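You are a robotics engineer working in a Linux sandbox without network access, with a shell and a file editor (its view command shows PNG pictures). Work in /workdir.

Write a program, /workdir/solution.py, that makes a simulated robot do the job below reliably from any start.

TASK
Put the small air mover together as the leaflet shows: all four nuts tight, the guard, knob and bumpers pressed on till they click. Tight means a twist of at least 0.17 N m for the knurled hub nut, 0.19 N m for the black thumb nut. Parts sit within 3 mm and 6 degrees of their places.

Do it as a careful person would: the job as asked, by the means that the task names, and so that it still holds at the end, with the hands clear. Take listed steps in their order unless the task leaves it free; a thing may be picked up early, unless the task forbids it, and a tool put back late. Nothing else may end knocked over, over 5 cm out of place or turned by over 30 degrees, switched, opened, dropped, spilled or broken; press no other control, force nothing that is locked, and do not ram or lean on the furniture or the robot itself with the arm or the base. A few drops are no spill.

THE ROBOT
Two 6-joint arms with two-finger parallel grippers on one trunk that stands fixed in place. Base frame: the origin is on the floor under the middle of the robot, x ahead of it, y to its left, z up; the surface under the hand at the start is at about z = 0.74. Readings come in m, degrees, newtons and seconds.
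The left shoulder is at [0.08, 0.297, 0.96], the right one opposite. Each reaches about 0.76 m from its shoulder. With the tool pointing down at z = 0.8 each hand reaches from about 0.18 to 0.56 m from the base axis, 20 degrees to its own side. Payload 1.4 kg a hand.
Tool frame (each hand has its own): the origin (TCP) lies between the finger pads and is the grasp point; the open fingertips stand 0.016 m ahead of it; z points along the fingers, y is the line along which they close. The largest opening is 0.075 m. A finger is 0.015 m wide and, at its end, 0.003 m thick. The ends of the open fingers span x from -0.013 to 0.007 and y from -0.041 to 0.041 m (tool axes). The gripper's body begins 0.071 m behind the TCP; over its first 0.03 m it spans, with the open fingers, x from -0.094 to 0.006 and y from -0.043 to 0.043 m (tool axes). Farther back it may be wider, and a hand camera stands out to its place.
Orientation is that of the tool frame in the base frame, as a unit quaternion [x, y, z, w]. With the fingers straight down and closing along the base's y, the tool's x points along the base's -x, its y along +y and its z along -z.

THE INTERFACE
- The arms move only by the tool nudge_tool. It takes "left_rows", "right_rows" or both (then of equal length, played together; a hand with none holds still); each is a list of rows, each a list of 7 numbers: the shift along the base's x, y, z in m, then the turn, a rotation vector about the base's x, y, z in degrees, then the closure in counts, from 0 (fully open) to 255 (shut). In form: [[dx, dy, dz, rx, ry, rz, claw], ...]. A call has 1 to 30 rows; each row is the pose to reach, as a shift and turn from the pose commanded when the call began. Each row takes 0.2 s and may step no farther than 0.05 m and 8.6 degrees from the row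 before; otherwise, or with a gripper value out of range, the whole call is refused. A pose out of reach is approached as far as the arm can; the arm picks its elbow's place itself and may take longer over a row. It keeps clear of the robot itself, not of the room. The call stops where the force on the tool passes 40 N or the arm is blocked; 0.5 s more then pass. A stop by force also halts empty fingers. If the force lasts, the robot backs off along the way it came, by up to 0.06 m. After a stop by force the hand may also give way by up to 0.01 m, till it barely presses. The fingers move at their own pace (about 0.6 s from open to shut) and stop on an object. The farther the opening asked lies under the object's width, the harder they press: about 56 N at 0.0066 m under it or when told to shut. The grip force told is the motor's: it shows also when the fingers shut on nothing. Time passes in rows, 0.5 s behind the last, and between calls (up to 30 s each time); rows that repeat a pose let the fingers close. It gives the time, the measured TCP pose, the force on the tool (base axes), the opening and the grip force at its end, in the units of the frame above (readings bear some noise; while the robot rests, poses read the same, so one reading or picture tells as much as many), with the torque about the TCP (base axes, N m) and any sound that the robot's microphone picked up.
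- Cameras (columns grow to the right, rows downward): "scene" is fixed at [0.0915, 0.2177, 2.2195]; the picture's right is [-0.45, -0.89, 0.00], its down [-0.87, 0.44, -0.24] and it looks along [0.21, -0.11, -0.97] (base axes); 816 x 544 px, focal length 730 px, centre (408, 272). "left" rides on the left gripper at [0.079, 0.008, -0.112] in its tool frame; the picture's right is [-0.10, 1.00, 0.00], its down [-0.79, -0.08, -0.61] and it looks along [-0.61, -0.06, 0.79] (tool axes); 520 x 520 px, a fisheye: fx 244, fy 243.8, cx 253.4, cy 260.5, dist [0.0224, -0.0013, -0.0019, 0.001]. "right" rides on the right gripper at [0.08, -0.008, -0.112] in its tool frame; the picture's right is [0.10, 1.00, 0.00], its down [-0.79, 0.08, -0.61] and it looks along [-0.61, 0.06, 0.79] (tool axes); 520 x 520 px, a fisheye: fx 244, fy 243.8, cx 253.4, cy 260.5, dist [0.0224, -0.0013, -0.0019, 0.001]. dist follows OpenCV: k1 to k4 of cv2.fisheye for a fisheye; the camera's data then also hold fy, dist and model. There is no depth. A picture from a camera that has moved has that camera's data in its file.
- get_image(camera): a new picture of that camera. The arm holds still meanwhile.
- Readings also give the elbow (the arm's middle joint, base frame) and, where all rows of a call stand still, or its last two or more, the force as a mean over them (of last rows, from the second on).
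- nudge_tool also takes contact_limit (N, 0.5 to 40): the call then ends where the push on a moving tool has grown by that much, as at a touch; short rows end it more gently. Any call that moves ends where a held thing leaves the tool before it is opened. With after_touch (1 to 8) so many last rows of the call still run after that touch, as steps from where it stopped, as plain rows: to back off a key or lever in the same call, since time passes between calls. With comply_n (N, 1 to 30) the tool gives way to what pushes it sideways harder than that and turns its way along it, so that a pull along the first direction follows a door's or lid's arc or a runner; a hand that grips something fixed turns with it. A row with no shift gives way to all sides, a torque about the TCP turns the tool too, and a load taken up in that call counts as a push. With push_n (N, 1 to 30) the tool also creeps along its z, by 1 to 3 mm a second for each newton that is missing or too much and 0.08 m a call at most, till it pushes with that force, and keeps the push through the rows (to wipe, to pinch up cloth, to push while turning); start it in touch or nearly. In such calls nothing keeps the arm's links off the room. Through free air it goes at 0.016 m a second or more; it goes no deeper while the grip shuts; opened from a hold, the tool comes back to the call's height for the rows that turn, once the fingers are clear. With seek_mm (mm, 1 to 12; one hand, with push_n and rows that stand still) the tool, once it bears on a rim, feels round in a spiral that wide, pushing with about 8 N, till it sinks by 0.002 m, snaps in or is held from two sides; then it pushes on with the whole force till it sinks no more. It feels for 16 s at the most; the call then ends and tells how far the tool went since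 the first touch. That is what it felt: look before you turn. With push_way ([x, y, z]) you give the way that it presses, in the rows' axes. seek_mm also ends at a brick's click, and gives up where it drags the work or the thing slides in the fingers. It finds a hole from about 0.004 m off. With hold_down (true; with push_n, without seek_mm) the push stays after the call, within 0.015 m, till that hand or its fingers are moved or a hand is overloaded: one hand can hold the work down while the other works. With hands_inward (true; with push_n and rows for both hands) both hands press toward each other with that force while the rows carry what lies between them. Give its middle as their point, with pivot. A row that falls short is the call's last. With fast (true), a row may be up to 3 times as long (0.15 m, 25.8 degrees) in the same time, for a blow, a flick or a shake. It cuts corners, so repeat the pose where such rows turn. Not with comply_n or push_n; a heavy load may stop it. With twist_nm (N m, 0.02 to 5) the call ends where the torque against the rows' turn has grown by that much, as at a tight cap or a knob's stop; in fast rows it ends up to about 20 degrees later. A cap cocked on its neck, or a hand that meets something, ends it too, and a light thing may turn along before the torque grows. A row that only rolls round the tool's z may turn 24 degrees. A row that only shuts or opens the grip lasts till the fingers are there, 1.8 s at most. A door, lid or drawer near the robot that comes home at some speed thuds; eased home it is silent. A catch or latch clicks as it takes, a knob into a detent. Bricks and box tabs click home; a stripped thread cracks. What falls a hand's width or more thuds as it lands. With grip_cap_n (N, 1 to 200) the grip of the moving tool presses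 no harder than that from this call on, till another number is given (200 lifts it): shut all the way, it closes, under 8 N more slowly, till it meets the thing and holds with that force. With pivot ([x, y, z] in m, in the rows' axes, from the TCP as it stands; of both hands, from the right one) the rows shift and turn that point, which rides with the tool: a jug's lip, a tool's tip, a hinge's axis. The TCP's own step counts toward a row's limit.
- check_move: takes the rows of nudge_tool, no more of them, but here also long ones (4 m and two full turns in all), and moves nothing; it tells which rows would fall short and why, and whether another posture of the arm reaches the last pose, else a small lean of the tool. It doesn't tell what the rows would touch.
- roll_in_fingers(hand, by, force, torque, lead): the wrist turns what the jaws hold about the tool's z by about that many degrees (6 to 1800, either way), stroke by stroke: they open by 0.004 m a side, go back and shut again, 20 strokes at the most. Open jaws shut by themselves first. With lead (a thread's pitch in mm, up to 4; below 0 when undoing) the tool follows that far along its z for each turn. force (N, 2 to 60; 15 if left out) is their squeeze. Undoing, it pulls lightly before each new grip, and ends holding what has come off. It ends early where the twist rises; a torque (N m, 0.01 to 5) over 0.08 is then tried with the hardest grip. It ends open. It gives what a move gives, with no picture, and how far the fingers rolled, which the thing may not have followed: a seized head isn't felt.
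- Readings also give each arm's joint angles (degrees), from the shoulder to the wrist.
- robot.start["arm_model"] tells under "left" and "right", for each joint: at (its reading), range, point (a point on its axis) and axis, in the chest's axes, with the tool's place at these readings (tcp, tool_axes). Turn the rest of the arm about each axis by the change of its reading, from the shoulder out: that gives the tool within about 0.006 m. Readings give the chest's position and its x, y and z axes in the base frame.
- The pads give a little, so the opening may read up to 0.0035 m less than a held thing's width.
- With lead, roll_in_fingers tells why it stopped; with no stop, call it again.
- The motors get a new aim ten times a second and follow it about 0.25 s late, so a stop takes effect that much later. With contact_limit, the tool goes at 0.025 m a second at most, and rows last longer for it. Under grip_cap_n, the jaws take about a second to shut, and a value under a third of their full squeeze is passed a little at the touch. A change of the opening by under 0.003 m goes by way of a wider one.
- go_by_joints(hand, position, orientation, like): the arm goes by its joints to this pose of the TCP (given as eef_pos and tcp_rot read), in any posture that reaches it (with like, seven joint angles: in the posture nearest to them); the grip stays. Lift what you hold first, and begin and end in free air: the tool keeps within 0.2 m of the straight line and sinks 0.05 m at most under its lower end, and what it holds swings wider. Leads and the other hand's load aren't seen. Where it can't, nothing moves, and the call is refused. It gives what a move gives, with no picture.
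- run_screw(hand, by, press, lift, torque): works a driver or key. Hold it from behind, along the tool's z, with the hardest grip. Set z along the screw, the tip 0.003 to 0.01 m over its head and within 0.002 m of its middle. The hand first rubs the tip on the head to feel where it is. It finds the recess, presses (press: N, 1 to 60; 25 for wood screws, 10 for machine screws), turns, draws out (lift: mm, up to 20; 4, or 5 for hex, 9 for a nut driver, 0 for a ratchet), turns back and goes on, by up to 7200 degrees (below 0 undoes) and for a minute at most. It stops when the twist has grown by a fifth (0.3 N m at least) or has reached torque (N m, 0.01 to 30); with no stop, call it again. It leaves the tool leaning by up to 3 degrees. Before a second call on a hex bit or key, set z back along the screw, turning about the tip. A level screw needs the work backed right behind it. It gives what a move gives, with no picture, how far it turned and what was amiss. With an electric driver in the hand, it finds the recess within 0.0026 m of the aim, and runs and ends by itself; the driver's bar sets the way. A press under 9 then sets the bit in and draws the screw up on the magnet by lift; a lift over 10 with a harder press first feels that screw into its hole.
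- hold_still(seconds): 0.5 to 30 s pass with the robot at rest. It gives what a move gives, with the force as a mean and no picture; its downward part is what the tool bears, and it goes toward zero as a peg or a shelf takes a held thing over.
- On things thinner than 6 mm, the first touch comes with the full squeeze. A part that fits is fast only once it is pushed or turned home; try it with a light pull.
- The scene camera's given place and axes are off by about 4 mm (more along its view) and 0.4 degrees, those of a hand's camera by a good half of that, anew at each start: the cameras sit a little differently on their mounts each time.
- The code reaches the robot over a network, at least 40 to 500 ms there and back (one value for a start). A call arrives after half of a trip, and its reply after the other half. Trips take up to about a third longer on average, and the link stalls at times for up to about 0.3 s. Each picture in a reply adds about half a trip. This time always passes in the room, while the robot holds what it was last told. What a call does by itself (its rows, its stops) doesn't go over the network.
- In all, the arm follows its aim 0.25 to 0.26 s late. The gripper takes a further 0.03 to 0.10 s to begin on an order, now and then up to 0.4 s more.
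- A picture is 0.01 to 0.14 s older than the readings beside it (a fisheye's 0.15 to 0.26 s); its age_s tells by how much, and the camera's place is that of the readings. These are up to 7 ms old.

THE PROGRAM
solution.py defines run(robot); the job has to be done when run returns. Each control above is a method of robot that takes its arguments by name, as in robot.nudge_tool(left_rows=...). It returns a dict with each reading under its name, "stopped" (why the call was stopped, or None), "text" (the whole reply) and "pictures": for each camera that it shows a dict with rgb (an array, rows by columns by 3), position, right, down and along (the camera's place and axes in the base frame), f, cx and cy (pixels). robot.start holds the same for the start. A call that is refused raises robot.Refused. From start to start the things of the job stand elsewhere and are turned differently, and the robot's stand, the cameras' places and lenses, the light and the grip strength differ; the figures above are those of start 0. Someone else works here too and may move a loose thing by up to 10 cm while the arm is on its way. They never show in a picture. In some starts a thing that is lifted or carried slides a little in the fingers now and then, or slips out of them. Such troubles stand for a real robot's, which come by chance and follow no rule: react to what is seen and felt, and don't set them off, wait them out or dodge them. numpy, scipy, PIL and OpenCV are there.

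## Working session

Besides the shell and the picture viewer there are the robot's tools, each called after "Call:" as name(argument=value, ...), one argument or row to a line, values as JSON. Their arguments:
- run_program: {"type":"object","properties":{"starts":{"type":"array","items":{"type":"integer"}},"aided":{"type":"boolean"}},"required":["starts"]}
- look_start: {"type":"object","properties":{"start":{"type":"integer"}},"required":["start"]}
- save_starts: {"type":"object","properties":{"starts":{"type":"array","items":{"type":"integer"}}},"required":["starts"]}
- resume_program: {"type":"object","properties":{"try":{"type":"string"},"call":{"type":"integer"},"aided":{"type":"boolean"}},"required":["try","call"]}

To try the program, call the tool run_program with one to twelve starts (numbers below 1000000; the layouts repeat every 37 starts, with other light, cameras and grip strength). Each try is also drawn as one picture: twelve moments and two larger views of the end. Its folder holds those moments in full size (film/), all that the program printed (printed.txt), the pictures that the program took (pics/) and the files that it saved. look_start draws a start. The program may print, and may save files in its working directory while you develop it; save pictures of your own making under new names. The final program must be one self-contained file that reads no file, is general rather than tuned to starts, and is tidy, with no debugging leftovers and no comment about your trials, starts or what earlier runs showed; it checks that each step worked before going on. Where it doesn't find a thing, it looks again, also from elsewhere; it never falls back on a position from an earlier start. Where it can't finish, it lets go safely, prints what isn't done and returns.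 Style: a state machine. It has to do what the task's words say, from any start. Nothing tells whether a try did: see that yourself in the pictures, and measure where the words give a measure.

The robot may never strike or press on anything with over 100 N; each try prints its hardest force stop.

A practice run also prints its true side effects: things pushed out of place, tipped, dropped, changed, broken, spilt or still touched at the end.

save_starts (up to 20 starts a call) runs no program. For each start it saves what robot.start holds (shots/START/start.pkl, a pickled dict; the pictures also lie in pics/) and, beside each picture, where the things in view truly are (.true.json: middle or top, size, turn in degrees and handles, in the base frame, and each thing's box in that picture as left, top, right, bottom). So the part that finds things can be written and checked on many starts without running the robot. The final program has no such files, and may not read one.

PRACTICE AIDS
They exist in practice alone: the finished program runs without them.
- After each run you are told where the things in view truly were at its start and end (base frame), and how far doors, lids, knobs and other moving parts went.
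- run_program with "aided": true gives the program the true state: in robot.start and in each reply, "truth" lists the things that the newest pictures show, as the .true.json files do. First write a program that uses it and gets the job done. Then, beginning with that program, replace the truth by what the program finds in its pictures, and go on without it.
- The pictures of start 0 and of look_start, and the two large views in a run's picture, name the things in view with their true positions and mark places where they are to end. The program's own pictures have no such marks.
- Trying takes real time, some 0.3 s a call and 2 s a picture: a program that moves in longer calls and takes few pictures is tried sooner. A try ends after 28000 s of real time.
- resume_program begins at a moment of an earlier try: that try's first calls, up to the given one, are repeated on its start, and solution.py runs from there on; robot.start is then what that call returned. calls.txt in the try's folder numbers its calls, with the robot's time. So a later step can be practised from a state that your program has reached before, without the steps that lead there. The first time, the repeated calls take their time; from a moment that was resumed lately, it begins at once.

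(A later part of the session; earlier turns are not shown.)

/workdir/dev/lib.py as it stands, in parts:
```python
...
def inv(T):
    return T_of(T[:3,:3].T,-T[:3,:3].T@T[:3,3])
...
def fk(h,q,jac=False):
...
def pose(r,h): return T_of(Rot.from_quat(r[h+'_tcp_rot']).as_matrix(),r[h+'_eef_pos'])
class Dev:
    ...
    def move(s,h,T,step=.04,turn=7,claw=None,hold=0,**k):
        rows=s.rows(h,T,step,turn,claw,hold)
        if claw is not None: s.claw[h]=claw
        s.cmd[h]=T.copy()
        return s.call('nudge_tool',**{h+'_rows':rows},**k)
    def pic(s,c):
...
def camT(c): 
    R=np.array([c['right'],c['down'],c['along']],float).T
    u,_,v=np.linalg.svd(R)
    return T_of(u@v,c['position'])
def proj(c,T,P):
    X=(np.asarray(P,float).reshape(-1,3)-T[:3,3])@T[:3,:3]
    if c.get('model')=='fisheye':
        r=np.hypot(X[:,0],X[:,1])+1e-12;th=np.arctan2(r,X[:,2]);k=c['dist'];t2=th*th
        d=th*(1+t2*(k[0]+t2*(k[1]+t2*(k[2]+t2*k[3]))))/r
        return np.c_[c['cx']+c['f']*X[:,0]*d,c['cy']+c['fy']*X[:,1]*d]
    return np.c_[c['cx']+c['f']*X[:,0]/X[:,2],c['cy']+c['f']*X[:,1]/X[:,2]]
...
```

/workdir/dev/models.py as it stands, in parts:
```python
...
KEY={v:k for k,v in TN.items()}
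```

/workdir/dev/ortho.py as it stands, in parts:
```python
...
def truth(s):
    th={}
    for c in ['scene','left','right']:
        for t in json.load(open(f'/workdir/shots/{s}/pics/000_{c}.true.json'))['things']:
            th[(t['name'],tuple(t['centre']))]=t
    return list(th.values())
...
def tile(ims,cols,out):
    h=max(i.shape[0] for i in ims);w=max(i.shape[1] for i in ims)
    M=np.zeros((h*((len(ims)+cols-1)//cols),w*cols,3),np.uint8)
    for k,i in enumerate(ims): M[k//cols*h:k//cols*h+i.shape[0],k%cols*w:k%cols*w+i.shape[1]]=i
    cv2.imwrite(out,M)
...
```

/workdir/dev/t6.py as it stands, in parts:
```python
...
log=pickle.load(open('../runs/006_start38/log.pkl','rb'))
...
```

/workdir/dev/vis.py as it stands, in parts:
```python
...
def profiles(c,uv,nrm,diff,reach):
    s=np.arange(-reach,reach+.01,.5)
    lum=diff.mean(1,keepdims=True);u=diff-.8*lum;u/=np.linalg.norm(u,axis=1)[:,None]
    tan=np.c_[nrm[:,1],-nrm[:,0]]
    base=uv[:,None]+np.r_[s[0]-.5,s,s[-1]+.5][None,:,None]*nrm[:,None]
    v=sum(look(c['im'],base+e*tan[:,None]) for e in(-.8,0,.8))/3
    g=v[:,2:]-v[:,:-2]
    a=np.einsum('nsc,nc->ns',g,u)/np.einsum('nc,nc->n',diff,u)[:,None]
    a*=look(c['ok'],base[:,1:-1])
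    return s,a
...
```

View /workdir/v/leaf.png

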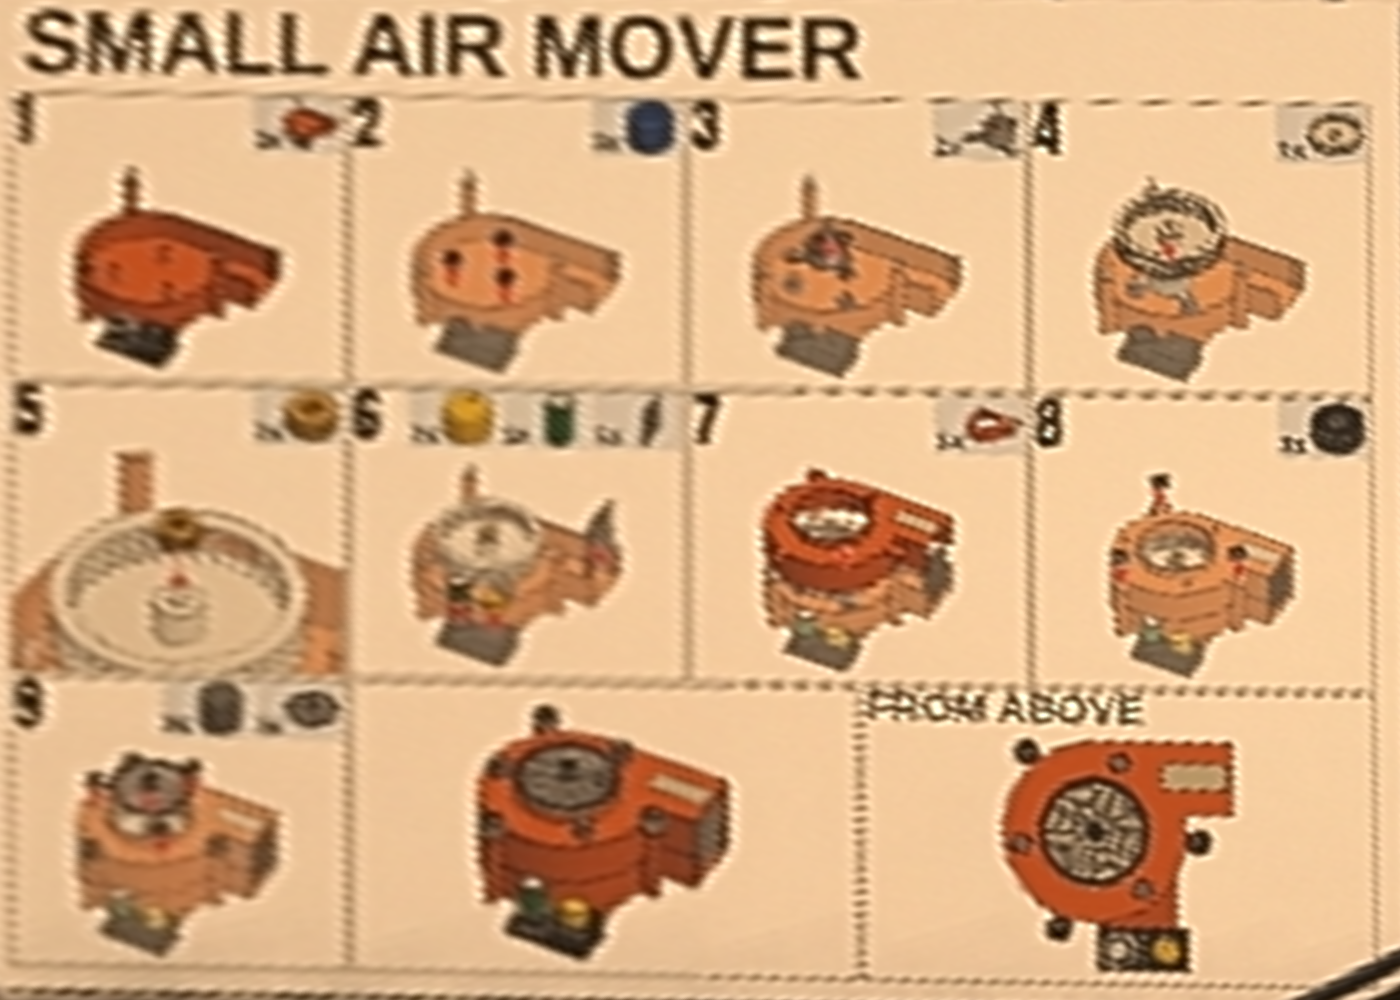

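View /workdir/runs/007_start1/pics/000_scene.png

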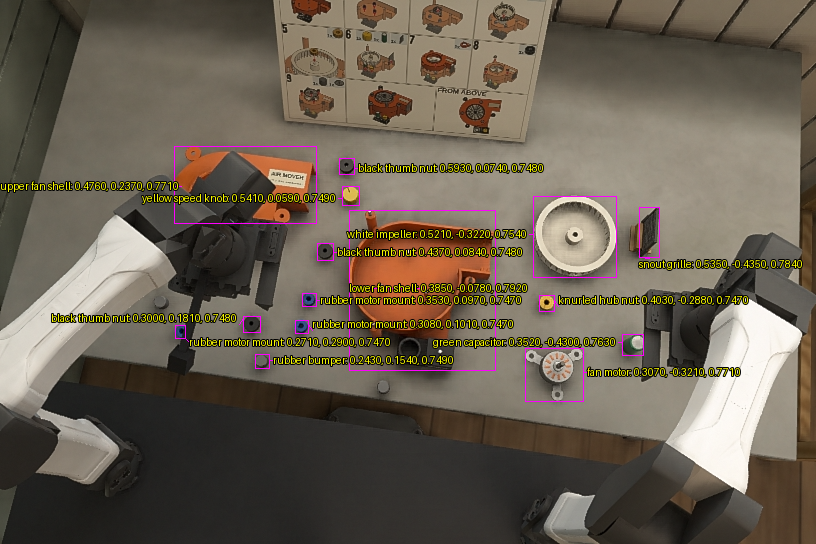

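```bash
cd /workdir; wc -l dev/t*.py; cat dev/t5.py | head -70; echo ------; cat dev/t6.py | head -70; cat shots/1/pics/000_right.json; python -c "
import pickle
L=pickle.load(open('runs/006_start38/log.pkl','rb'))
for e in L:
    if 'pic' in e: print(e['n'],e['args'],e['state']['left_finger_gap'],e['state']['right_finger_gap'],{k:v for k,v in e['pic'].items() if k!='rgb'} if e['n']<4 else '')
"
```

```text
  10 dev/t1.py
  11 dev/t2.py
   7 dev/t3.py
  19 dev/t4.py
  37 dev/t5.py
  11 dev/t6.py
  16 dev/t7.py
 111 total
from lib import *
from scipy.optimize import least_squares
data=pickle.load(open('k.pkl','rb'))
def feats(h,q,Tr,sg,X):
    T,J,pts=fk(h,q,True)
    C=Tr@X;lever=C[:3,3]-Tr[:3,3]
    def atcam(J): return np.vstack([J[:3]+np.cross(J[3:].T,lever).T,J[3:]])
    Jc=atcam(J);R=Tr[:3,:3];Z=np.zeros((3,3))
    s=1 if h=='left' else -1
    R1=Rz(-s*q[0]);R4=R1@Ry(q[1]+q[2]+q[3]-180)
    F={'joint':Jc*np.radians(1),
     'mountp':np.vstack([R,Z])*1e-3,'mountr':np.vstack([Z,R])*np.radians(1),
     'base':np.vstack([np.eye(3),Z])*1e-3,
     'link1':np.vstack([R1,Z])*1e-3,'link4':np.vstack([R4,Z])*1e-3,
     'rot1':atcam(np.vstack([Z,R1]))*np.radians(1),
     'rotb':atcam(np.vstack([Z,np.eye(3)]))*np.radians(1),
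     'lash':Jc*sg*np.radians(1)}
    # gravity: masses at the elbow, wrist, tool
    m=[(pts[2],1.2),(pts[3],1.0),((pts[4]+T[:3,3])/2,.9)];tau=np.zeros(6)
    for j,start in((1,0),(2,1),(3,2),(4,2)):
        tau[j]=sum(np.cross(p-pts[j],[0,0,-9.8*w])@J[3:,j] for p,w in m[start:])
    F['grav']=(Jc*tau)[:,1:5]*np.radians(1)
    return F
for h in data:
    Xm=T_of(Rot.from_matrix([d[4][:3,:3] for d in data[h]]).mean().as_matrix(),np.mean([d[4][:3,3] for d in data[h]],0))
    D=[d for d in data[h] if '091' not in d[0] and '053' not in d[0]]
    for sets in(['joint','mountp','mountr'],['joint','mountp','mountr','base'],['joint','mountp','mountr','link1'],['joint','mountp','mountr','link4'],['joint','mountp','mountr','rot1'],['joint','mountp','mountr','grav'],['joint','mountp','mountr','base','grav'],['joint','mountp','mountr','base','grav','lash'],['joint','mountp','mountr','base','grav','link4']):
        A=[];b=[]
        for n,q,Tr,Tt,X,sg,st in D:
            F=feats(h,q,Tr,sg,Xm);C=Tr@Xm;Ct=Tt@X
            w=np.array([1e3]*3+[np.degrees(1)*3]*3)
            A.append(np.hstack([F[k] for k in sets])*w[:,None]);b.append(np.r_[Ct[:3,3]-C[:3,3],logR(Ct[:3,:3]@C[:3,:3].T)]*w)
        A=np.vstack(A);b=np.concatenate(b);pr=np.concatenate([[dict(mountr=3,mountp=.3).get(k,.03)]*F[k].shape[1] for k in sets])
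        x=np.linalg.solve(A.T@A+np.diag(pr**2),A.T@b);r=(b-A@x).reshape(-1,6)
        i=0;o=''
        for k in sets: o+=f' {k}{x[i:i+F[k].shape[1]].round(2)}';i+=F[k].shape[1]
        print(h,'res',(r.std(0)/[1,1,1,3,3,3]).round(2),o)
------
from ortho import *
ims=[]
for s in(4,9):
    d=pickle.load(open(f'../shots/{s}/start.pkl','rb'));c=d['pictures']['scene'];T=pose(d,'right')
    c['rgb']=(255*(c['rgb']/255.)**.6).astype(np.uint8)
    ims.append(plane(c,camT(c),T[:3,3]+T[:3,1]*(-.0375 if s==9 else -.0375),T[:3,0],-T[:3,2],(-120,130),(-30,190),2.2))
log=pickle.load(open('../runs/006_start38/log.pkl','rb'))
for e in [e for e in log if 'pic' in e and e['args']['camera']=='right'][-3::2]:
    c=e['pic'];T=pose(e['state'],'right');c['rgb']=(255*(c['rgb']/255.)**.6).astype(np.uint8)
    ims.append(plane(c,camT(c),T[:3,3]+T[:3,0]*.006,T[:3,1],-T[:3,2],(-90,90),(-30,110),4))
tile(ims,2,'../v/a.png')
{"position": [0.1984, -0.439, 1.0786], "right": [-0.0886, 0.996, -0.0028], "down": [0.7951, 0.0725, 0.6022], "along": [0.6, 0.0512, -0.7983], "f": 244.0, "cx": 253.4, "cy": 260.5, "fy": 243.8, "dist": [0.0224, -0.0013, -0.0019, 0.001], "model": "fisheye", "age_s": 0.192}3 {'camera': 'right'} 0.0752 0.075 {'position': array([ 0.3432, -0.1902,  0.9787]), 'right': array([-0.9931,  0.1055, -0.0502]), 'down': array([-0.0144,  0.3158,  0.9487]), 'along': array([ 0.116 ,  0.9429, -0.3121]), 'f': 244.0, 'cx': 253.4, 'cy': 260.5, 'fy': 243.8, 'dist': array([ 0.0224, -0.0013, -0.0019,  0.001 ]), 'model': 'fisheye', 'age_s': 0.229}
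4 {'camera': 'scene'} 0.0752 0.075 
6 {'camera': 'right'} 0.074 0.0737 
7 {'camera': 'scene'} 0.074 0.0737 
9 {'camera': 'right'} 0.0752 0.0749 
11 {'camera': 'left'} 0.0 0.075 
13 {'camera': 'left'} 0.022 0.075 
15 {'camera': 'right'} 0.022 0.0 
17 {'camera': 'right'} 0.022 0.0219 
```

View /workdir/shots/1/pics/000_right.png

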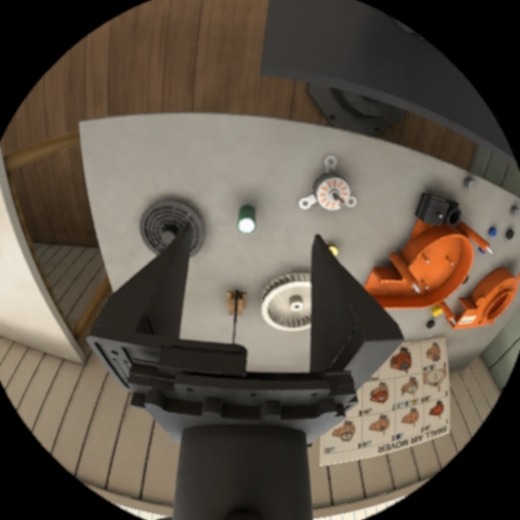

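```bash
cd /workdir/dev; python t5.py | grep -E "base.*grav" ; python - <<'E'
from ortho import *
log=pickle.load(open('../runs/006_start38/log.pkl','rb'))
ims=[]
for e in log:
    if 'pic' in e and e['n'] in(9,13,15,17):
        im=e['pic']['rgb'][190:400,90:420,::-1];im=(255*(im/255.)**.6).astype(np.uint8)
        ims.append(cv2.resize(im,None,fx=2.2,fy=2.2,interpolation=cv2.INTER_CUBIC))
tile(ims,2,'../v/a.png')
E
```

```text
left res [1.06 1.47 0.92 0.23 0.34 0.15]  joint[ 0.04 -0.24  0.62 -3.6   0.8  -0.61] mountp[-2.21 -0.14 -1.97] mountr[-0.28 -0.23  0.  ] base[-22.31  -0.18  -3.39] grav[ 0.04 -0.41  0.51 -2.36]
left res [0.78 1.38 0.94 0.19 0.28 0.1 ]  joint[ 0.02 -0.66  0.61 -3.79  0.75 -0.66] mountp[-2.33 -0.26 -2.69] mountr[-0.25 -0.19  0.  ] base[-22.11  -0.25  -3.97] grav[ 0.08 -0.38  0.4  -1.51] lash[-0.05 -0.15 -0.14 -0.27 -0.18 -0.08]
left res [0.93 1.36 1.06 0.22 0.34 0.15]  joint[ 0.08  0.12  1.3  -3.66  0.8  -0.56] mountp[-2.67 -0.67  0.45] mountr[-0.28 -0.12  0.01] base[-20.93  -1.92  -3.93] grav[ 0.04 -0.65  0.67 -1.68] link4[-3.56  1.88  4.31]
right res [0.83 0.95 1.02 0.4  0.16 0.22]  joint[ 0.46 -0.98 -0.43  2.51  1.62 -0.19] mountp[-1.3   0.87  3.04] mountr[-0.05 -0.04 -0.01] base[ 8.15  1.21 -4.7 ] grav[0.07 0.08 0.8  0.83]
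right res [0.72 0.86 0.89 0.38 0.18 0.14]  joint[ 0.41 -0.82 -0.67  2.53  1.62 -0.26] mountp[-1.44  0.69  2.13] mountr[-0.02 -0.06 -0.01] base[ 7.58  1.73 -5.54] grav[0.06 0.1  0.52 0.83] lash[-0.11 -0.04 -0.01 -0.08 -0.13 -0.13]
right res [0.73 0.94 0.97 0.4  0.16 0.22]  joint[ 0.44 -0.5  -0.53  2.53  1.62 -0.21] mountp[-1.36  0.82  3.58] mountr[-0.06 -0.01 -0.01] base[ 8.89  1.23 -5.78] grav[0.05 0.   0.82 1.03] link4[-2.29  0.27  2.27]
```

View /workdir/v/a.png

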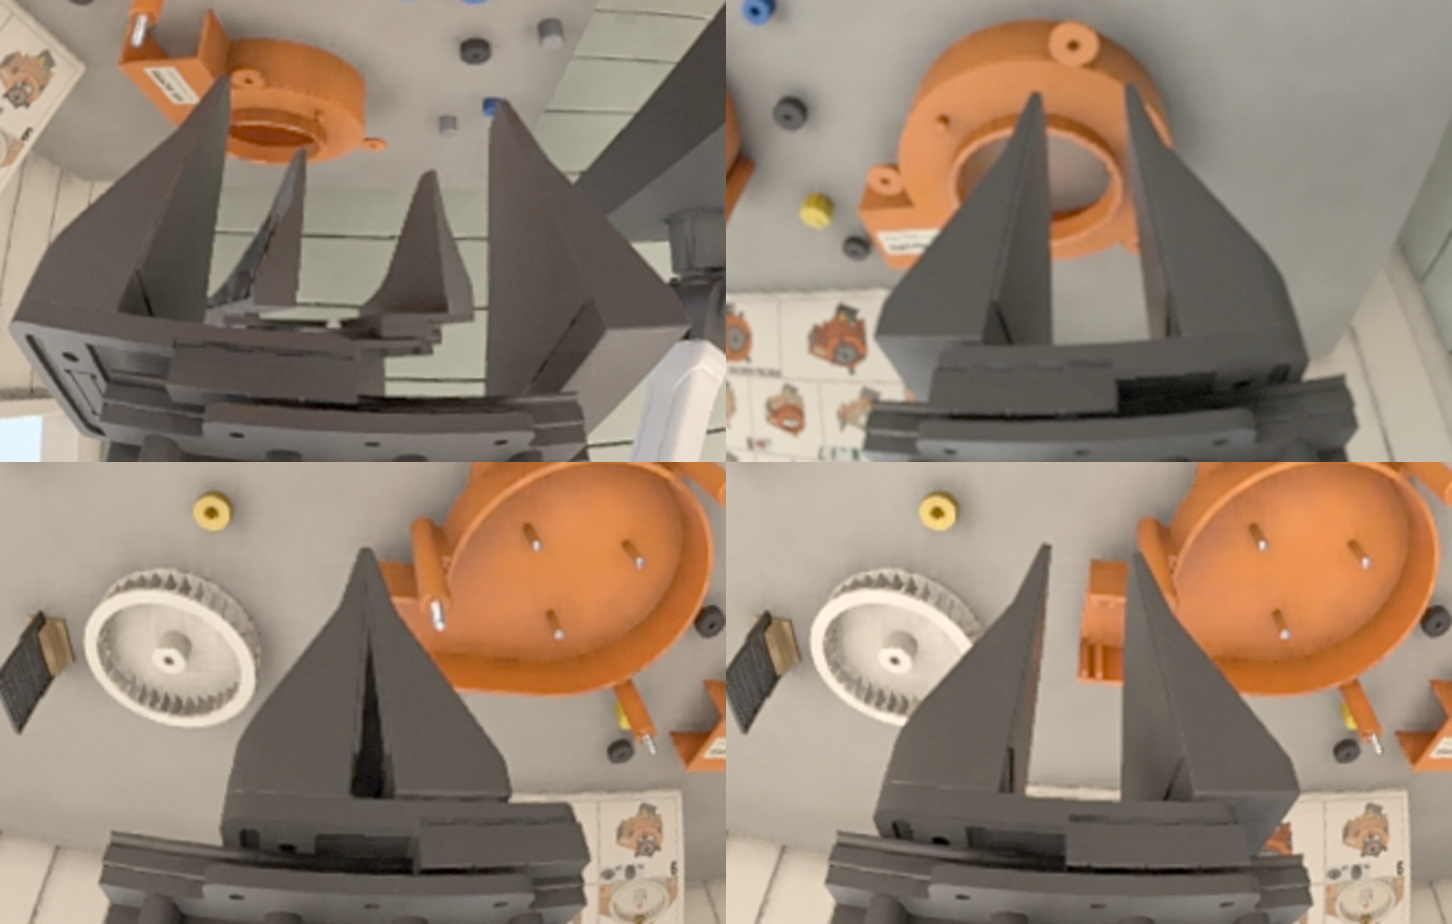

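```bash
cd /workdir/dev; cat > t8.py <<'E'
from ortho import *
# outer finger outline on the plane x=7mm, per picture
out=[]
zs=np.arange(-60,13,4.)
for s in range(20):
    d=pickle.load(open(f'../shots/{s}/start.pkl','rb'))
    for h in('left','right'):
        c=d['pictures'][h];T=pose(d,h);C=inv(T)@camT(c);g=d[h+'_finger_gap']*500
        im=cv2.GaussianBlur(c['rgb'].astype(np.float32).max(2),(0,0),.7)
        row=[]
        for sg in(-1,1):
            for z in zs:
                t0=np.interp(-z,[-16,0,13,35,50,70],[3,6,8,17,23,23])
                t=t0+np.arange(-7,7,.1)
                uv=proj(c,C,np.c_[0*t+7,sg*(g+t),0*t+z]*1e-3).astype(np.float32)
                v=cv2.remap(im,uv[:,0][None],uv[:,1][None],cv2.INTER_CUBIC)[0]
                gr=v[10:]-v[:-10];k=gr.argmax()
                row.append(t[k+5] if gr[k]>12 else np.nan)
        out.append(np.reshape(row,(2,-1)))
out=np.array(out)
np.set_printoptions(precision=1,linewidth=200)
print(zs)
for k,h in enumerate(('left','right')):
    print(h);print(np.nanmean(out[k::2],0));print(np.nanstd(out[k::2],0))
print('all',np.nanmean(out,(0,1)));m=out.mean(1);print('sym med',np.nanmedian(m,0));print('sym sd',np.nanstd(m,0))
np.set_printoptions(precision=4)
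for h in('left','right'):
    Cs=[]
    for s in range(20):
        d=pickle.load(open(f'../shots/{s}/start.pkl','rb'));Cs.append(inv(pose(d,h))@camT(d['pictures'][h]))
    print(h,np.mean(Cs,0),np.std(Cs,0).max())
E
python t8.py
```

```text
[-60. -56. -52. -48. -44. -40. -36. -32. -28. -24. -20. -16. -12.  -8.  -4.   0.   4.   8.  12.]
left
[[24.8 24.9 24.7 22.6 20.8 19.1 18.  15.9 14.2 12.7 12.1  9.8  7.6  6.9  5.9  5.4  5.   4.3  4.2]
 [22.9 22.9 22.4 21.8 20.4 18.9 17.1 15.4 14.1 12.2 10.   8.3  7.3  6.3  5.4  5.   4.4  3.8  3.5]]
[[2.5 2.6 2.7 2.8 2.6 2.4 2.6 2.6 2.6 2.6 3.4 3.2 2.6 2.5 2.3 2.2 2.7 2.5 2.7]
 [2.7 2.8 2.7 2.9 3.  3.  3.  3.  3.3 3.1 3.  3.  2.9 2.7 2.5 2.8 2.9 2.7 2.8]]
right
[[24.3 24.4 23.4 22.3 20.7 19.4 17.6 15.9 14.2 12.8 11.1  9.7  8.4  6.7  6.2  5.4  4.5  4.   3.6]
 [24.9 25.2 24.2 22.5 20.7 19.2 18.  16.1 14.9 13.1 11.1  9.1  7.7  6.8  6.2  6.   4.7  3.9  4.1]]
[[2.7 2.9 2.4 2.3 2.1 2.4 2.2 2.5 2.3 2.4 2.2 2.7 2.7 1.9 2.1 2.  1.9 2.1 2.2]
 [2.2 2.2 2.5 2.7 2.6 2.5 3.1 2.4 2.6 2.6 2.9 2.6 2.4 2.2 2.1 2.3 2.2 2.2 2.6]]
all [24.2 24.3 23.7 22.3 20.7 19.2 17.7 15.9 14.3 12.7 11.1  9.3  7.8  6.7  5.9  5.4  4.7  4.   3.9]
sym med [24.5 24.6 23.5 22.3 20.5 19.1 17.3 15.7 14.1 12.4 10.8  8.9  7.3  6.6  5.9  5.4  4.6  3.8  3.6]
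sym sd [1.9 1.8 1.9 2.  2.  2.  1.9 1.8 2.  2.  2.2 2.3 2.  1.6 1.5 1.6 1.7 1.7 1.8]
left [[-0.098  -0.7871 -0.6089  0.0794]
 [ 0.9952 -0.0772 -0.0603  0.0081]
 [ 0.0004 -0.6119  0.7909 -0.1119]
 [ 0.      0.      0.      1.    ]] 0.0010903472548909965
right [[ 0.0974 -0.7872 -0.6089  0.0796]
 [ 0.9952  0.0768  0.0599 -0.0079]
 [-0.0004 -0.6119  0.7909 -0.112 ]
 [ 0.      0.      0.      1.    ]] 0.0012152588142482195
```

```bash
mkdir -p /workdir/src; cd /workdir/src; cat > a_base.py <<'E'
"""Assembles the small air mover with two arms and their hand cameras.

Every part has a simple solid model. The models' edges are fitted to the hand cameras' pictures, and one
Kalman filter keeps the poses of the parts together with the errors of the arms and the camera mounts.
A state machine works through the leaflet: find a part, pick it, line it up, set it in, fasten and check it.
Lengths are in metres and angles in radians, except in the part models (mm) and where degrees are named.
"""
import itertools
from dataclasses import dataclass

import cv2
import numpy as np
from scipy import ndimage
from scipy.spatial.transform import Rotation

MM = 1e-3
DEG = np.pi / 180
TABLE = 0.74
UP = np.array([0.0, 0.0, 1.0])


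# ---------------------------------------------------------------- poses

def turn(vector):
    return Rotation.from_rotvec(vector).as_matrix()


def turn_of(matrix):
    return Rotation.from_matrix(matrix).as_rotvec()


def about(axis, angle):
    """Rotation matrices about the x, y or z axis (0, 1, 2)."""
    c, s = np.cos(angle), np.sin(angle)
    i, j = (axis + 1) % 3, (axis + 2) % 3
    R = np.zeros(np.shape(angle) + (3, 3))
    R[..., axis, axis] = 1
    R[..., i, i], R[..., i, j], R[..., j, i], R[..., j, j] = c, -s, s, c
    return R


def frame(R, p):
    T = np.zeros(np.broadcast_shapes(np.shape(R)[:-2], np.shape(p)[:-1]) + (4, 4))
    T[..., :3, :3], T[..., :3, 3], T[..., 3, 3] = R, p, 1
    return T


def upright(x, y, z, yaw=0.0):
    return frame(about(2, yaw), [x, y, z])


def inverse(T):
    return np.linalg.inv(T)


def shifted(T, offset):
    return frame(T[..., :3, :3], T[..., :3, 3] + offset)


def carried(T, points):
    """Points given in the frame (or frames) T, in the outer frame."""
    return points @ np.swapaxes(T[..., :3, :3], -1, -2) + T[..., None, :3, 3]


def yaw_of(T):
    return np.arctan2(T[1, 0], T[0, 0])


def wrapped(angle, period=2 * np.pi):
    return (angle + period / 2) % period - period / 2


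def norm(v):
    return np.linalg.norm(v, axis=-1)


def difference(A, B):
    """The shift and turn that take pose B to pose A."""
    return np.concatenate([A[..., :3, 3] - B[..., :3, 3], turn_of(A[..., :3, :3] @ B[:3, :3].T)], -1)


def nudged(T, step):
    return frame(turn(step[..., 3:]) @ T[:3, :3], T[:3, 3] + step[..., :3])


def lever(arm):
    """Takes a small shift and turn at one point to those at a point this far from it."""
    M = np.eye(6)
    M[:3, 3:] = np.cross(arm, np.eye(3))
    return M


def both(R):
    return np.kron(np.eye(2), R)


# ---------------------------------------------------------------- the arm's joints

DOWN = np.diag([-1.0, 1.0, -1.0])
WRIST = np.array([-0.044, 0.0, -0.1663])
UPPER_ARM, FOREARM, FOREARM_RISE, WRIST_LINK = 0.264, 0.245, 0.06, 0.074
JOINT_LOW = np.array([-140, -80, 34, -84, -80, -114]) * DEG
JOINT_HIGH = np.array([140, 112, 165, 85, 80, 114]) * DEG


def pointing(heading, tilt):
    """The tool's orientation: jaws level, fingers leaning from straight down toward the heading."""
    return about(2, heading) @ about(1, -np.asarray(tilt)) @ DOWN


def tool_at(root, q):
    """The tool's pose for the joints: swing, shoulder, elbow, wrist pitch, wrist lean and roll."""
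    swing, a, elbow, wrist, lean, roll = np.moveaxis(q, -1, 0)
    b = a + elbow - np.pi / 2
    c = b + wrist - np.pi / 2
    out = 0.02 + UPPER_ARM * np.sin(a) + FOREARM * np.cos(b) + FOREARM_RISE * np.sin(b) - WRIST_LINK * np.sin(c)
    high = UPPER_ARM * np.cos(a) - FOREARM * np.sin(b) + FOREARM_RISE * np.cos(b) - WRIST_LINK * np.cos(c)
    R = about(2, swing) @ about(1, c) @ about(0, lean) @ about(2, roll) @ DOWN
    return frame(R, root + np.stack([out * np.cos(swing), out * np.sin(swing), high], -1) - R @ WRIST)


def joints_for(root, T):
    """The joints for a tool pose; out of reach, the elbow comes out straight."""
    x, y, z = np.moveaxis(T[..., :3, 3] + T[..., :3, :3] @ WRIST - root, -1, 0)
    swing = np.arctan2(y, x)
    M = about(2, -swing) @ T[..., :3, :3] @ DOWN
    pitch = np.arctan2(M[..., 0, 2], M[..., 2, 2])
    out = np.hypot(x, y) - 0.02 + WRIST_LINK * np.sin(pitch)
    high = z + WRIST_LINK * np.cos(pitch)
    fore = np.hypot(FOREARM, FOREARM_RISE)
    bend = np.arccos(np.clip((out ** 2 + high ** 2 - UPPER_ARM ** 2 - fore ** 2) / (2 * UPPER_ARM * fore), -1, 1))
    shoulder = np.arctan2(out, high) - np.arctan2(fore * np.sin(bend), UPPER_ARM + fore * np.cos(bend))
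    elbow = bend + np.arctan2(FOREARM_RISE, FOREARM)
    return np.stack([swing, shoulder, elbow, pitch + np.pi - shoulder - elbow,
                     -np.arcsin(np.clip(M[..., 1, 2], -1, 1)), np.arctan2(M[..., 1, 0], M[..., 1, 1])], -1)


def joint_room(q):
    return np.minimum(q - JOINT_LOW, JOINT_HIGH - q).min(-1)


E
cat > b_shapes.py <<'E'
# ---------------------------------------------------------------- solid models

# Colours relative to the table top: the top face and the side face.
PAINT = {
    'orange': ((1.5, 0.8, 0.4), (1.0, 0.45, 0.16)),
    'black': ((0.45, 0.45, 0.47), (0.22, 0.22, 0.23)),
    'finger': ((0.3, 0.3, 0.3), (0.3, 0.3, 0.3)),
    'steel': ((1.25, 1.25, 1.25), (0.75, 0.75, 0.75)),
    'white': ((1.5, 1.48, 1.38), (0.95, 0.92, 0.85)),
    'blue': ((0.35, 0.55, 1.1), (0.12, 0.25, 0.6)),
    'grey': ((0.88, 0.88, 0.9), (0.5, 0.5, 0.52)),
    'yellow': ((1.5, 1.3, 0.45), (1.0, 0.8, 0.15)),
    'brass': ((1.2, 0.9, 0.3), (0.7, 0.5, 0.15)),
    'green': ((0.35, 0.9, 0.55), (0.15, 0.55, 0.3)),
    'wood': ((1.15, 0.85, 0.52), (0.85, 0.58, 0.32)),
    'label': ((1.6, 1.6, 1.45), (1.6, 1.6, 1.45)),
}
FAR = 9.0


@dataclass
class Tube:
    """An upright cylinder, with or without a bore, or an arc of one (mm, degrees)."""
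    paint: str
    centre: tuple
    radius: float
    z: tuple
    bore: float = 0.0
    arc: tuple = (0, 360)


@dataclass
class Block:
    """A box, turned about the z axis; with other spans at its top, a wedge (mm, degrees)."""
    paint: str
    x: tuple
    y: tuple
    z: tuple
    yaw: float = 0.0
    top: tuple = None

    def corners(self):
        spans = [(self.x, self.y), self.top or (self.x, self.y)]
        points = [[(x[i], y[j], z) for i, j in ((0, 0), (1, 0), (1, 1), (0, 1))] for (x, y), z in zip(spans, self.z)]
        return np.array(points) * MM @ about(2, self.yaw * DEG).T


class Shape:
    """Tubes and blocks that rays can be cast at, with points along their edges."""

    def __init__(self, pieces, step=4 * MM):
        tubes = [p for p in pieces if isinstance(p, Tube)]
        blocks = [p for p in pieces if isinstance(p, Block)]
        self.tubes = np.array([[*t.centre, t.radius, *t.z, t.bore] for t in tubes]).reshape(-1, 6) * MM
        self.arcs = np.array([t.arc for t in tubes]).reshape(-1, 2) * DEG
        self.colours = np.array([[*PAINT[p.paint], PAINT[p.paint][1]] for p in tubes + blocks])
        self.colours[:len(tubes), 2][self.tubes[:, 5] < 20 * MM] *= 0.4
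        points, tangents, flanks, planes = [], [], [], []

        def spread(length, least):
            n = max(least, int(length / step))
            return (np.arange(n) + 0.5) / max(n, 1)

        for k, ((x, y, radius, z0, z1, bore), (a0, a1)) in enumerate(zip(self.tubes, self.arcs)):
            for r, z in itertools.product([radius, bore] if bore else [radius], (z0, z1)):
                a = a0 + (a1 - a0) * spread(r * (a1 - a0), 24 if r > 8 * MM else 12)
                points.append(np.c_[x + r * np.cos(a), y + r * np.sin(a), z + 0 * a])
                tangents.append(np.c_[-np.sin(a), np.cos(a), 0 * a])
            flanks += [(k, z0 + f * (z1 - z0), side) for f in spread(z1 - z0, 0) for side in (1, -1)]
        for block in blocks:
            low, high = block.corners()
            low_next, high_next = np.roll(low, -1, 0), np.roll(high, -1, 0)
            for p, q in zip(np.r_[low, high, low], np.r_[low_next, high_next, high]):
                f = spread(norm(q - p), int(norm(q - p) > 2 * MM))[:, None]
                points.append(p + f * (q - p))
                tangents.append(np.tile((q - p) / norm(q - p), (len(f), 1)))
            normals = np.r_[[UP, -UP], np.cross(low_next - low, high - low)]
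            planes.append(np.c_[normals, (normals * np.r_[high[:1], low[:1], low]).sum(1)])
        self.points, self.tangents = np.vstack(points), np.vstack(tangents)
        self.flanks = np.array(flanks).reshape(-1, 3)
        self.planes = np.array(planes).reshape(-1, 6, 4)
        self.low, self.high = self.points.min(0), self.points.max(0)
        self.middle = (self.low + self.high) / 2
        self.radius = norm(self.points - self.middle).max() + 2 * MM
        self.field = None

    def edges(self, eye):
        """Edge points and their tangents, with the outlines of the tubes as seen from the eye."""
        tubes = self.tubes[self.flanks[:, 0].astype(int)]
        d = eye[:2] - tubes[:, :2]
        a = np.arctan2(d[:, 1], d[:, 0]) + self.flanks[:, 2] * np.arccos(np.minimum(tubes[:, 2] / norm(d), 1))
        outline = np.c_[tubes[:, :2] + tubes[:, 2:3] * np.c_[np.cos(a), np.sin(a)], self.flanks[:, 1]]
        return np.r_[self.points, outline], np.r_[self.tangents, np.tile(UP, (len(a), 1))]

    def cast(self, origins, rays):
        """The depth at which each ray meets the shape, and the colour there."""
        rays = np.where(np.abs(rays) < 1e-9, 1e-9, rays)
        dx, dy, dz = rays.T[..., None]
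        x, y, radius, z0, z1, bore = self.tubes.T
        ox, oy, oz = origins[:, :1] - x, origins[:, 1:2] - y, origins[:, 2:]
        partial = self.arcs[:, 1] - self.arcs[:, 0] < 6.28
        a0, a1 = self.arcs[partial].T

        def hits(t, inside):
            if partial.any():
                a = np.arctan2((oy + t * dy)[:, partial], (ox + t * dx)[:, partial])
                inside[:, partial] &= (a - a0) % (2 * np.pi) < a1 - a0
            return np.where(inside & (t > 0), t, FAR)

        t = (np.where(dz < 0, z1, z0) - oz) / dz
        r2 = (ox + t * dx) ** 2 + (oy + t * dy) ** 2
        ends = hits(t, (r2 < radius ** 2) & (r2 >= bore ** 2))
        A, B, walls = dx * dx + dy * dy, ox * dx + oy * dy, []
        for r, sign in ((radius, -1), (bore, 1)):
            square = B * B - A * (ox * ox + oy * oy - r * r)
            t = (sign * np.sqrt(np.maximum(square, 0)) - B) / A
            walls.append(hits(t, (square > 0) & (oz + t * dz > z0) & (oz + t * dz < z1)))
        normals = self.planes[..., :3].transpose(1, 2, 0)
        rate = rays @ normals + 1e-30
        t = (self.planes[..., 3].T[:, None] - origins @ normals) / rate
        entry = np.where(rate < 0, t, -FAR)
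        first = entry.max(0)
        first = np.where((first > 0) & (first < np.where(rate > 0, t, FAR).min(0)), first, FAR)
        depths = np.hstack([ends, np.where(entry[0] == first, first, FAR), walls[0], first, walls[1]])
        best = depths.argmin(1)
        return depths[np.arange(len(rays)), best], self.colours[best % len(self.colours), best // len(self.colours)]

    def distance(self, points):
        """How far the points lie from the shape and from the space under it, up to 0.03 m."""
        cell, margin = 1.5 * MM, 30 * MM
        corner = self.low - [margin, margin, 0]
        if self.field is None:
            x, y, z = (np.arange(a, b + margin, cell) for a, b in zip(corner, self.high))
            origins = np.stack(np.meshgrid(x, y, [1.0], indexing='ij'), -1).reshape(-1, 3)
            heights = 1 - self.cast(origins, np.tile(-UP, (len(origins), 1)))[0].reshape(len(x), len(y))
            self.field = (ndimage.distance_transform_edt(heights[..., None] < z) * cell - cell / 2).astype(np.float32)
        index = (points - corner) / cell
        index[:, 2] = np.maximum(index[:, 2], 0)
        near = ((index >= 0) & (index <= np.array(self.field.shape) - 1)).all(1)
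        result = np.full(len(points), margin)
        result[near] = np.minimum(ndimage.map_coordinates(self.field, index[near].T, order=1), margin)
        return result


def polar(radius, degrees):
    return radius * np.cos(degrees * DEG), radius * np.sin(degrees * DEG)


# The shells' frames: the origin under the middle of the round wall, x toward the snout.
O = (0, 0)
PINS = [polar(42, a) for a in (90, 210, 330)]
POSTS = [polar(102, a) for a in (-5, 130, 250)]
PEGS = [polar(73, a) for a in (70, 190, 310)]
KNOB_SHAFT, SOCKET, SLOT = (70, -116), (22, -116), (126.1, 54)


def shell_walls(height):
    return [Tube('orange', O, 90, (0, height), 86, (90, 374)),
            Block('orange', (0, 134.8), (86, 90), (0, height)),
            Block('orange', (83.2, 134.8), (18, 22), (0, height))]


SHAPES = {
    'lower': Shape(
        shell_walls(42.2)
        + [Tube('orange', O, 89, (0, 5)), Block('orange', (0, 134.8), (19, 89), (0, 5)),
           Block('orange', (9.5, 79.7), (-95.7, -40), (0, 5))]
        + [Block('orange', x, y, (0, 42.2)) for x in ((119, 123.2), (129, 133)) for y in ((21, 27.7), (80.3, 87))]
        + [Tube('orange', c, 3, (5, 29)) for c in PINS] + [Tube('steel', c, 3, (29, 31.2)) for c in PINS]
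        + [Tube('orange', c, 7.7, (0, 86.2)) for c in POSTS] + [Tube('steel', c, 2.5, (86.2, 103.6)) for c in POSTS]
        + [Block('black', (2.7, 89.5), (-137.2, -94.7), (0, 14.2)),
           Block('black', (48.5, 91.6), (-137.4, -94.6), (14.2, 32)),
           Tube('black', KNOB_SHAFT, 2.5, (32, 43)), Tube('steel', KNOB_SHAFT, 2.5, (43, 44)),
           Tube('black', SOCKET, 17.8, (14.2, 32), 13.3)]),
    'upper': Shape(
        shell_walls(46.8)
        + [Tube('orange', O, 89, (43.8, 46.8), 50.7), Tube('orange', O, 55, (43.8, 60.7), 49.7),
           Block('orange', (55, 134.8), (19, 89), (43.8, 46.8)), Block('orange', (0, 56), (60, 89), (43.8, 46.8)),
           Block('label', (66.6, 129), (43.2, 69.8), (46.8, 47))]
        + [Tube('orange', c, 12.8, (43.7, 46.8), 3.5) for c in POSTS]
        + [Tube('orange', c, 3.7, (46.8, 55.3)) for c in PEGS]),
    'motor': Shape(
        [Tube('steel', O, 24.6, (0, 22.3)), Tube('steel', O, 7.6, (22.3, 27)), Tube('steel', O, 3.7, (27, 62.7))]
        + [Tube('steel', c, 9.3, (0, 2), 4) for c in PINS]
        + [Block('steel', (20, 37), (-6.9, 6.9), (0, 2), a) for a in (90, 210, 330)]),
    'impeller': Shape([Tube('white', O, 66.4, (0, 27.8), 55.3), Tube('white', O, 65.4, (0, 3.2), 3.8),
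                       Tube('white', O, 12.9, (3.2, 22.7), 3.8)]),
    'guard': Shape([Tube('black', O, 54.7, (0, 9.7)), Tube('black', O, 12.2, (9.7, 27))]),
    'mount': Shape([Tube('blue', O, 9.85, (0, 12.5), 3.8)]),
    'nut': Shape([Tube('black', O, 12.3, (0, 13.8), 2.8)]),
    'hub nut': Shape([Tube('brass', O, 11.4, (0, 13), 3.8)]),
    'bumper': Shape([Tube('grey', O, 10, (0, 16.2))]),
    'knob': Shape([Tube('yellow', O, 13.3, (0, 16.7))]),
    'capacitor': Shape([Tube('green', O, 12.5, (0, 45.7)), Tube('steel', O, 10.2, (45.7, 45.8))]),
    'grille': Shape([Block('black', (-2.2, 2.2), (-28.8, 28.8), (0, 78)),
                     Block('black', (-2.2, 2.2), (-31.2, 31.2), (0, 36.2))]),
    'stand': Shape([Block('wood', (-17.8, 17.8), (-21.9, 21.9), (0, 5)),
                    Block('wood', (-11.5, -3), (-21.9, 21.9), (5, 21)),
                    Block('wood', (3, 11.5), (-21.9, 21.9), (5, 21))]),
}

# A finger's sections in the tool's frame: z, the x of its back edge, its thickness.
FINGER = [(-68, -95, 24.4), (-53, -90, 24.2), (-11.5, -29, 7.0), (16, -7, 2.9)]


def gripper_shape(gap):
    """The fingers at this opening and the body behind them."""
    pieces = [Block('finger', (-94, 9), (-60, 60), (-100, -68))]
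    for side, ((z0, x0, t0), (z1, x1, t1)) in itertools.product((1, -1), zip(FINGER, FINGER[1:])):
        y0, y1 = (sorted([side * gap / MM / 2, side * (gap / MM / 2 + t)]) for t in (t0, t1))
        pieces.append(Block('finger', (x0, 7), y0, (z0, z1), top=((x1, 7), y1)))
    shape = Shape(pieces)
    x, y, z = shape.points.T
    slanted = (x > 6.9 * MM) & (np.abs(y) > gap / 2 + 2 * MM) & (z > -62 * MM) & (np.abs(shape.tangents[:, 2]) > 0.5)
    shape.points, shape.tangents = shape.points[slanted], shape.tangents[slanted]
    return shape


def gripper_points(gap):
    """Points on the outside of the hand, in the tool's frame."""
    z, back, thickness = np.array(FINGER).T
    points = []
    for level in (16, 12, 8, 3, -3, -10, -17, -25, -34, -43, -53, -66):
        x0, t = np.interp(level, z, back), np.interp(level, z, thickness)
        for x in np.linspace(7, x0, 3 + int((7 - x0) / 15)):
            points += [(x, side * (gap / MM / 2 + y), level) for side in (1, -1) for y in (0, t)]
    points += itertools.product(np.linspace(-94, 9, 6), np.linspace(-60, 60, 7), [-70])
    points += itertools.product((74, 96), (-19, 0, 19), (-108, -130))
    points += itertools.product((20, 40, 58), [0], [-114])
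    points += itertools.product((-80, -110, -140), (-32, 0, 32), (-130, -190))
    return np.array(points) * MM


E
cat > c_vision.py <<'E'
# ---------------------------------------------------------------- pictures

class Picture:
    """A fisheye picture, with its colours taken relative to the table top."""

    def __init__(self, data):
        self.focal = np.array([data['f'], data['fy']])
        self.centre = np.array([data['cx'], data['cy']])
        self.bend = np.r_[np.array(data['dist'])[::-1], 1]
        u, _, v = np.linalg.svd(np.array([data['right'], data['down'], data['along']]).T)
        self.told = frame(u @ v, data['position'])
        self.rgb = data['rgb'].astype(np.float32)
        height, width = self.rgb.shape[:2]
        self.valid = cv2.circle(np.zeros((height, width), np.uint8), (width // 2, height // 2), 275, 1, -1)
        self.valid[:3] = self.valid[-3:] = self.valid[:, :3] = self.valid[:, -3:] = 0
        self.pose, self.colour = None, None

    def project(self, points):
        local = (points - self.pose[:3, 3]) @ self.pose[:3, :3]
        r = norm(local[..., :2]) + 1e-12
        angle = np.arctan2(r, local[..., 2])
        return self.centre + self.focal * local[..., :2] * (angle * np.polyval(self.bend, angle ** 2) / r)[..., None]

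    def rays(self, pixels):
        flat = (pixels - self.centre) / self.focal
        angle = r = norm(flat) + 1e-12
        for _ in range(4):
            angle = r / np.polyval(self.bend, angle ** 2)
        return np.c_[flat * (np.sin(angle) / r)[:, None], np.cos(angle)] @ self.pose[:3, :3].T

    def sample(self, image, pixels):
        grid = pixels.astype(np.float32).reshape(len(pixels), -1, 2)
        values = cv2.remap(image, grid, None, cv2.INTER_LINEAR)
        return values.reshape(pixels.shape[:-1] + image.shape[2:])

    def cast(self, bodies, rays):
        """For each ray the depth, the index of the body met (-1: the table) and its colour."""
        eye = self.pose[:3, 3]
        depth = np.minimum((TABLE - eye[2]) / np.minimum(rays[:, 2], -1e-3), FAR - 1)
        who, colour = np.full(len(rays), -1), np.ones((len(rays), 3))
        for k, body in enumerate(bodies):
            T = body.pose
            origin, local = (eye - T[:3, 3]) @ T[:3, :3], rays @ T[:3, :3]
            to_middle = body.shape.middle - origin
            near = np.flatnonzero(to_middle @ to_middle - np.maximum(local @ to_middle, 0) ** 2 < body.shape.radius ** 2)
            if len(near):
                t, paint = body.shape.cast(origin[None], local[near])
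                first = t < depth[near]
                depth[near[first]], who[near[first]], colour[near[first]] = t[first], k, paint[first]
        return depth, who, colour

    def balance(self, bodies, fallback):
        """Finds the table's colour among the pixels that should show bare table, and returns it."""
        pixels = np.argwhere(self.valid[::8, ::8])[:, ::-1] * 8
        rays = self.rays(pixels)
        depth, who, _ = self.cast(bodies, rays)
        x, y, _ = (self.pose[:3, 3] + rays * depth[:, None]).T
        seen = self.rgb[pixels[:, 1], pixels[:, 0]][(who < 0) & (x > 0.36) & (x < 0.68) & (np.abs(y) < 0.55)]
        grey = fallback
        if len(seen) > 60:
            logs = np.log(seen + 4)
            marks = np.c_[(logs - logs.mean(1, keepdims=True)) / 0.03, logs.mean(1) / 0.25]
            alike = norm(marks[::4, None] - marks) < 1
            grey = np.median(seen[alike[alike.sum(1).argmax()]], 0)
        self.colour = (self.rgb / grey).astype(np.float32)
        return grey

    def edges(self, body, bodies):
        """The body's edge points that should show, their pixels and normals, and the colour step across them."""
        T, eye = body.pose, self.pose[:3, 3]
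        points, tangents = body.shape.edges((eye - T[:3, 3]) @ T[:3, :3])
        points, tangents = carried(T, points), tangents @ T[:3, :3].T
        pixels = self.project(points)
        keep = self.sample(self.valid, pixels) > 0
        points, tangents, pixels = points[keep], tangents[keep], pixels[keep]
        along = (self.project(points + 1e-4 * tangents) - pixels) / 1e-4
        normals = along[:, ::-1] * [-1, 1] / (norm(along)[:, None] + 1e-12)
        probes = np.vstack([pixels + k * normals for k in (0.15, -0.15, 1, -1)])
        depth, _, colour = self.cast(bodies, self.rays(probes))
        depth, colour, distance = depth.reshape(4, -1), colour.reshape(4, -1, 3), norm(points - eye)
        step = colour[2] - colour[3]
        keep = ((depth[:2].min(0) > distance - 4 * MM) & (depth[:2].max(0) > distance - 0.8 * MM)
                & (np.abs(step).max(1) > 0.15) & (np.abs(step - colour[0] + colour[1]).max(1) < 0.05)
                & (norm(along) * distance / self.focal[0] > 0.25))
        return points[keep], pixels[keep], normals[keep], step[keep]

    def peaks(self, pixels, normals, step, reach):
        """Where along each normal the picture has a colour step like the expected one, and how clearly."""
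        offsets = np.arange(-reach - 1, reach + 1.01, 0.5)
        wanted = step - 0.8 * step.mean(1, keepdims=True)
        line = pixels[:, None] + offsets[:, None] * normals[:, None]
        beside = normals[:, None, ::-1] * [0.8, -0.8]
        colours = sum(self.sample(self.colour, line + k * beside) for k in (-1, 0, 1)) / 3
        slope = np.einsum('nsc,nc->ns', colours[:, 2:] - colours[:, :-2], wanted) / (step * wanted).sum(1)[:, None]
        slope *= self.sample(self.valid, line[:, 1:-1])
        left, middle, right = slope[:, :-2], slope[:, 1:-1], slope[:, 2:]
        top = (middle >= left) & (middle > right) & (middle > 0.05)
        where = offsets[2:-2] + top * 0.25 * (left - right) / np.where(top, left - 2 * middle + right, -1)
        return where, top * np.minimum(middle / 0.2, 1)

    def slopes(self, points, pixels, normals, origin):
        """How far the pixels move along their normals for a shift and a turn (about the origin) of the points."""
        g = np.stack([((self.project(points + 1e-5 * e) - pixels) * normals).sum(1) / 1e-5 for e in np.eye(3)], 1)
        return np.c_[g, np.cross(points - origin, g)]


def matched(where, strength, expected, blur):
    """The peak that each edge point most likely belongs to, and the trust in that."""
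    weight = strength * np.exp(-0.5 * ((where - expected[:, None]) / blur) ** 2)
    total = weight.sum(1)
    return (weight * where).sum(1) / (total + 1e-9), total / (total + 0.15)


# ---------------------------------------------------------------- what is believed about the world

def spread(shift, turns):
    """A covariance from the deviations of a shift (mm) and a turn (degrees)."""
    return np.diag(np.r_[np.broadcast_to(shift, 3) * MM, np.broadcast_to(turns, 3) * DEG] ** 2)


class Body:
    """A part, a camera or the fingers: placed relative to a parent (or the room), with six error states."""

    def __init__(self, kind, shape, parent, local):
        self.kind, self.shape, self.parent, self.local = kind, shape, parent, local
        self.slot = None
        self.match, self.shown = 0.0, 0

    @property
    def pose(self):
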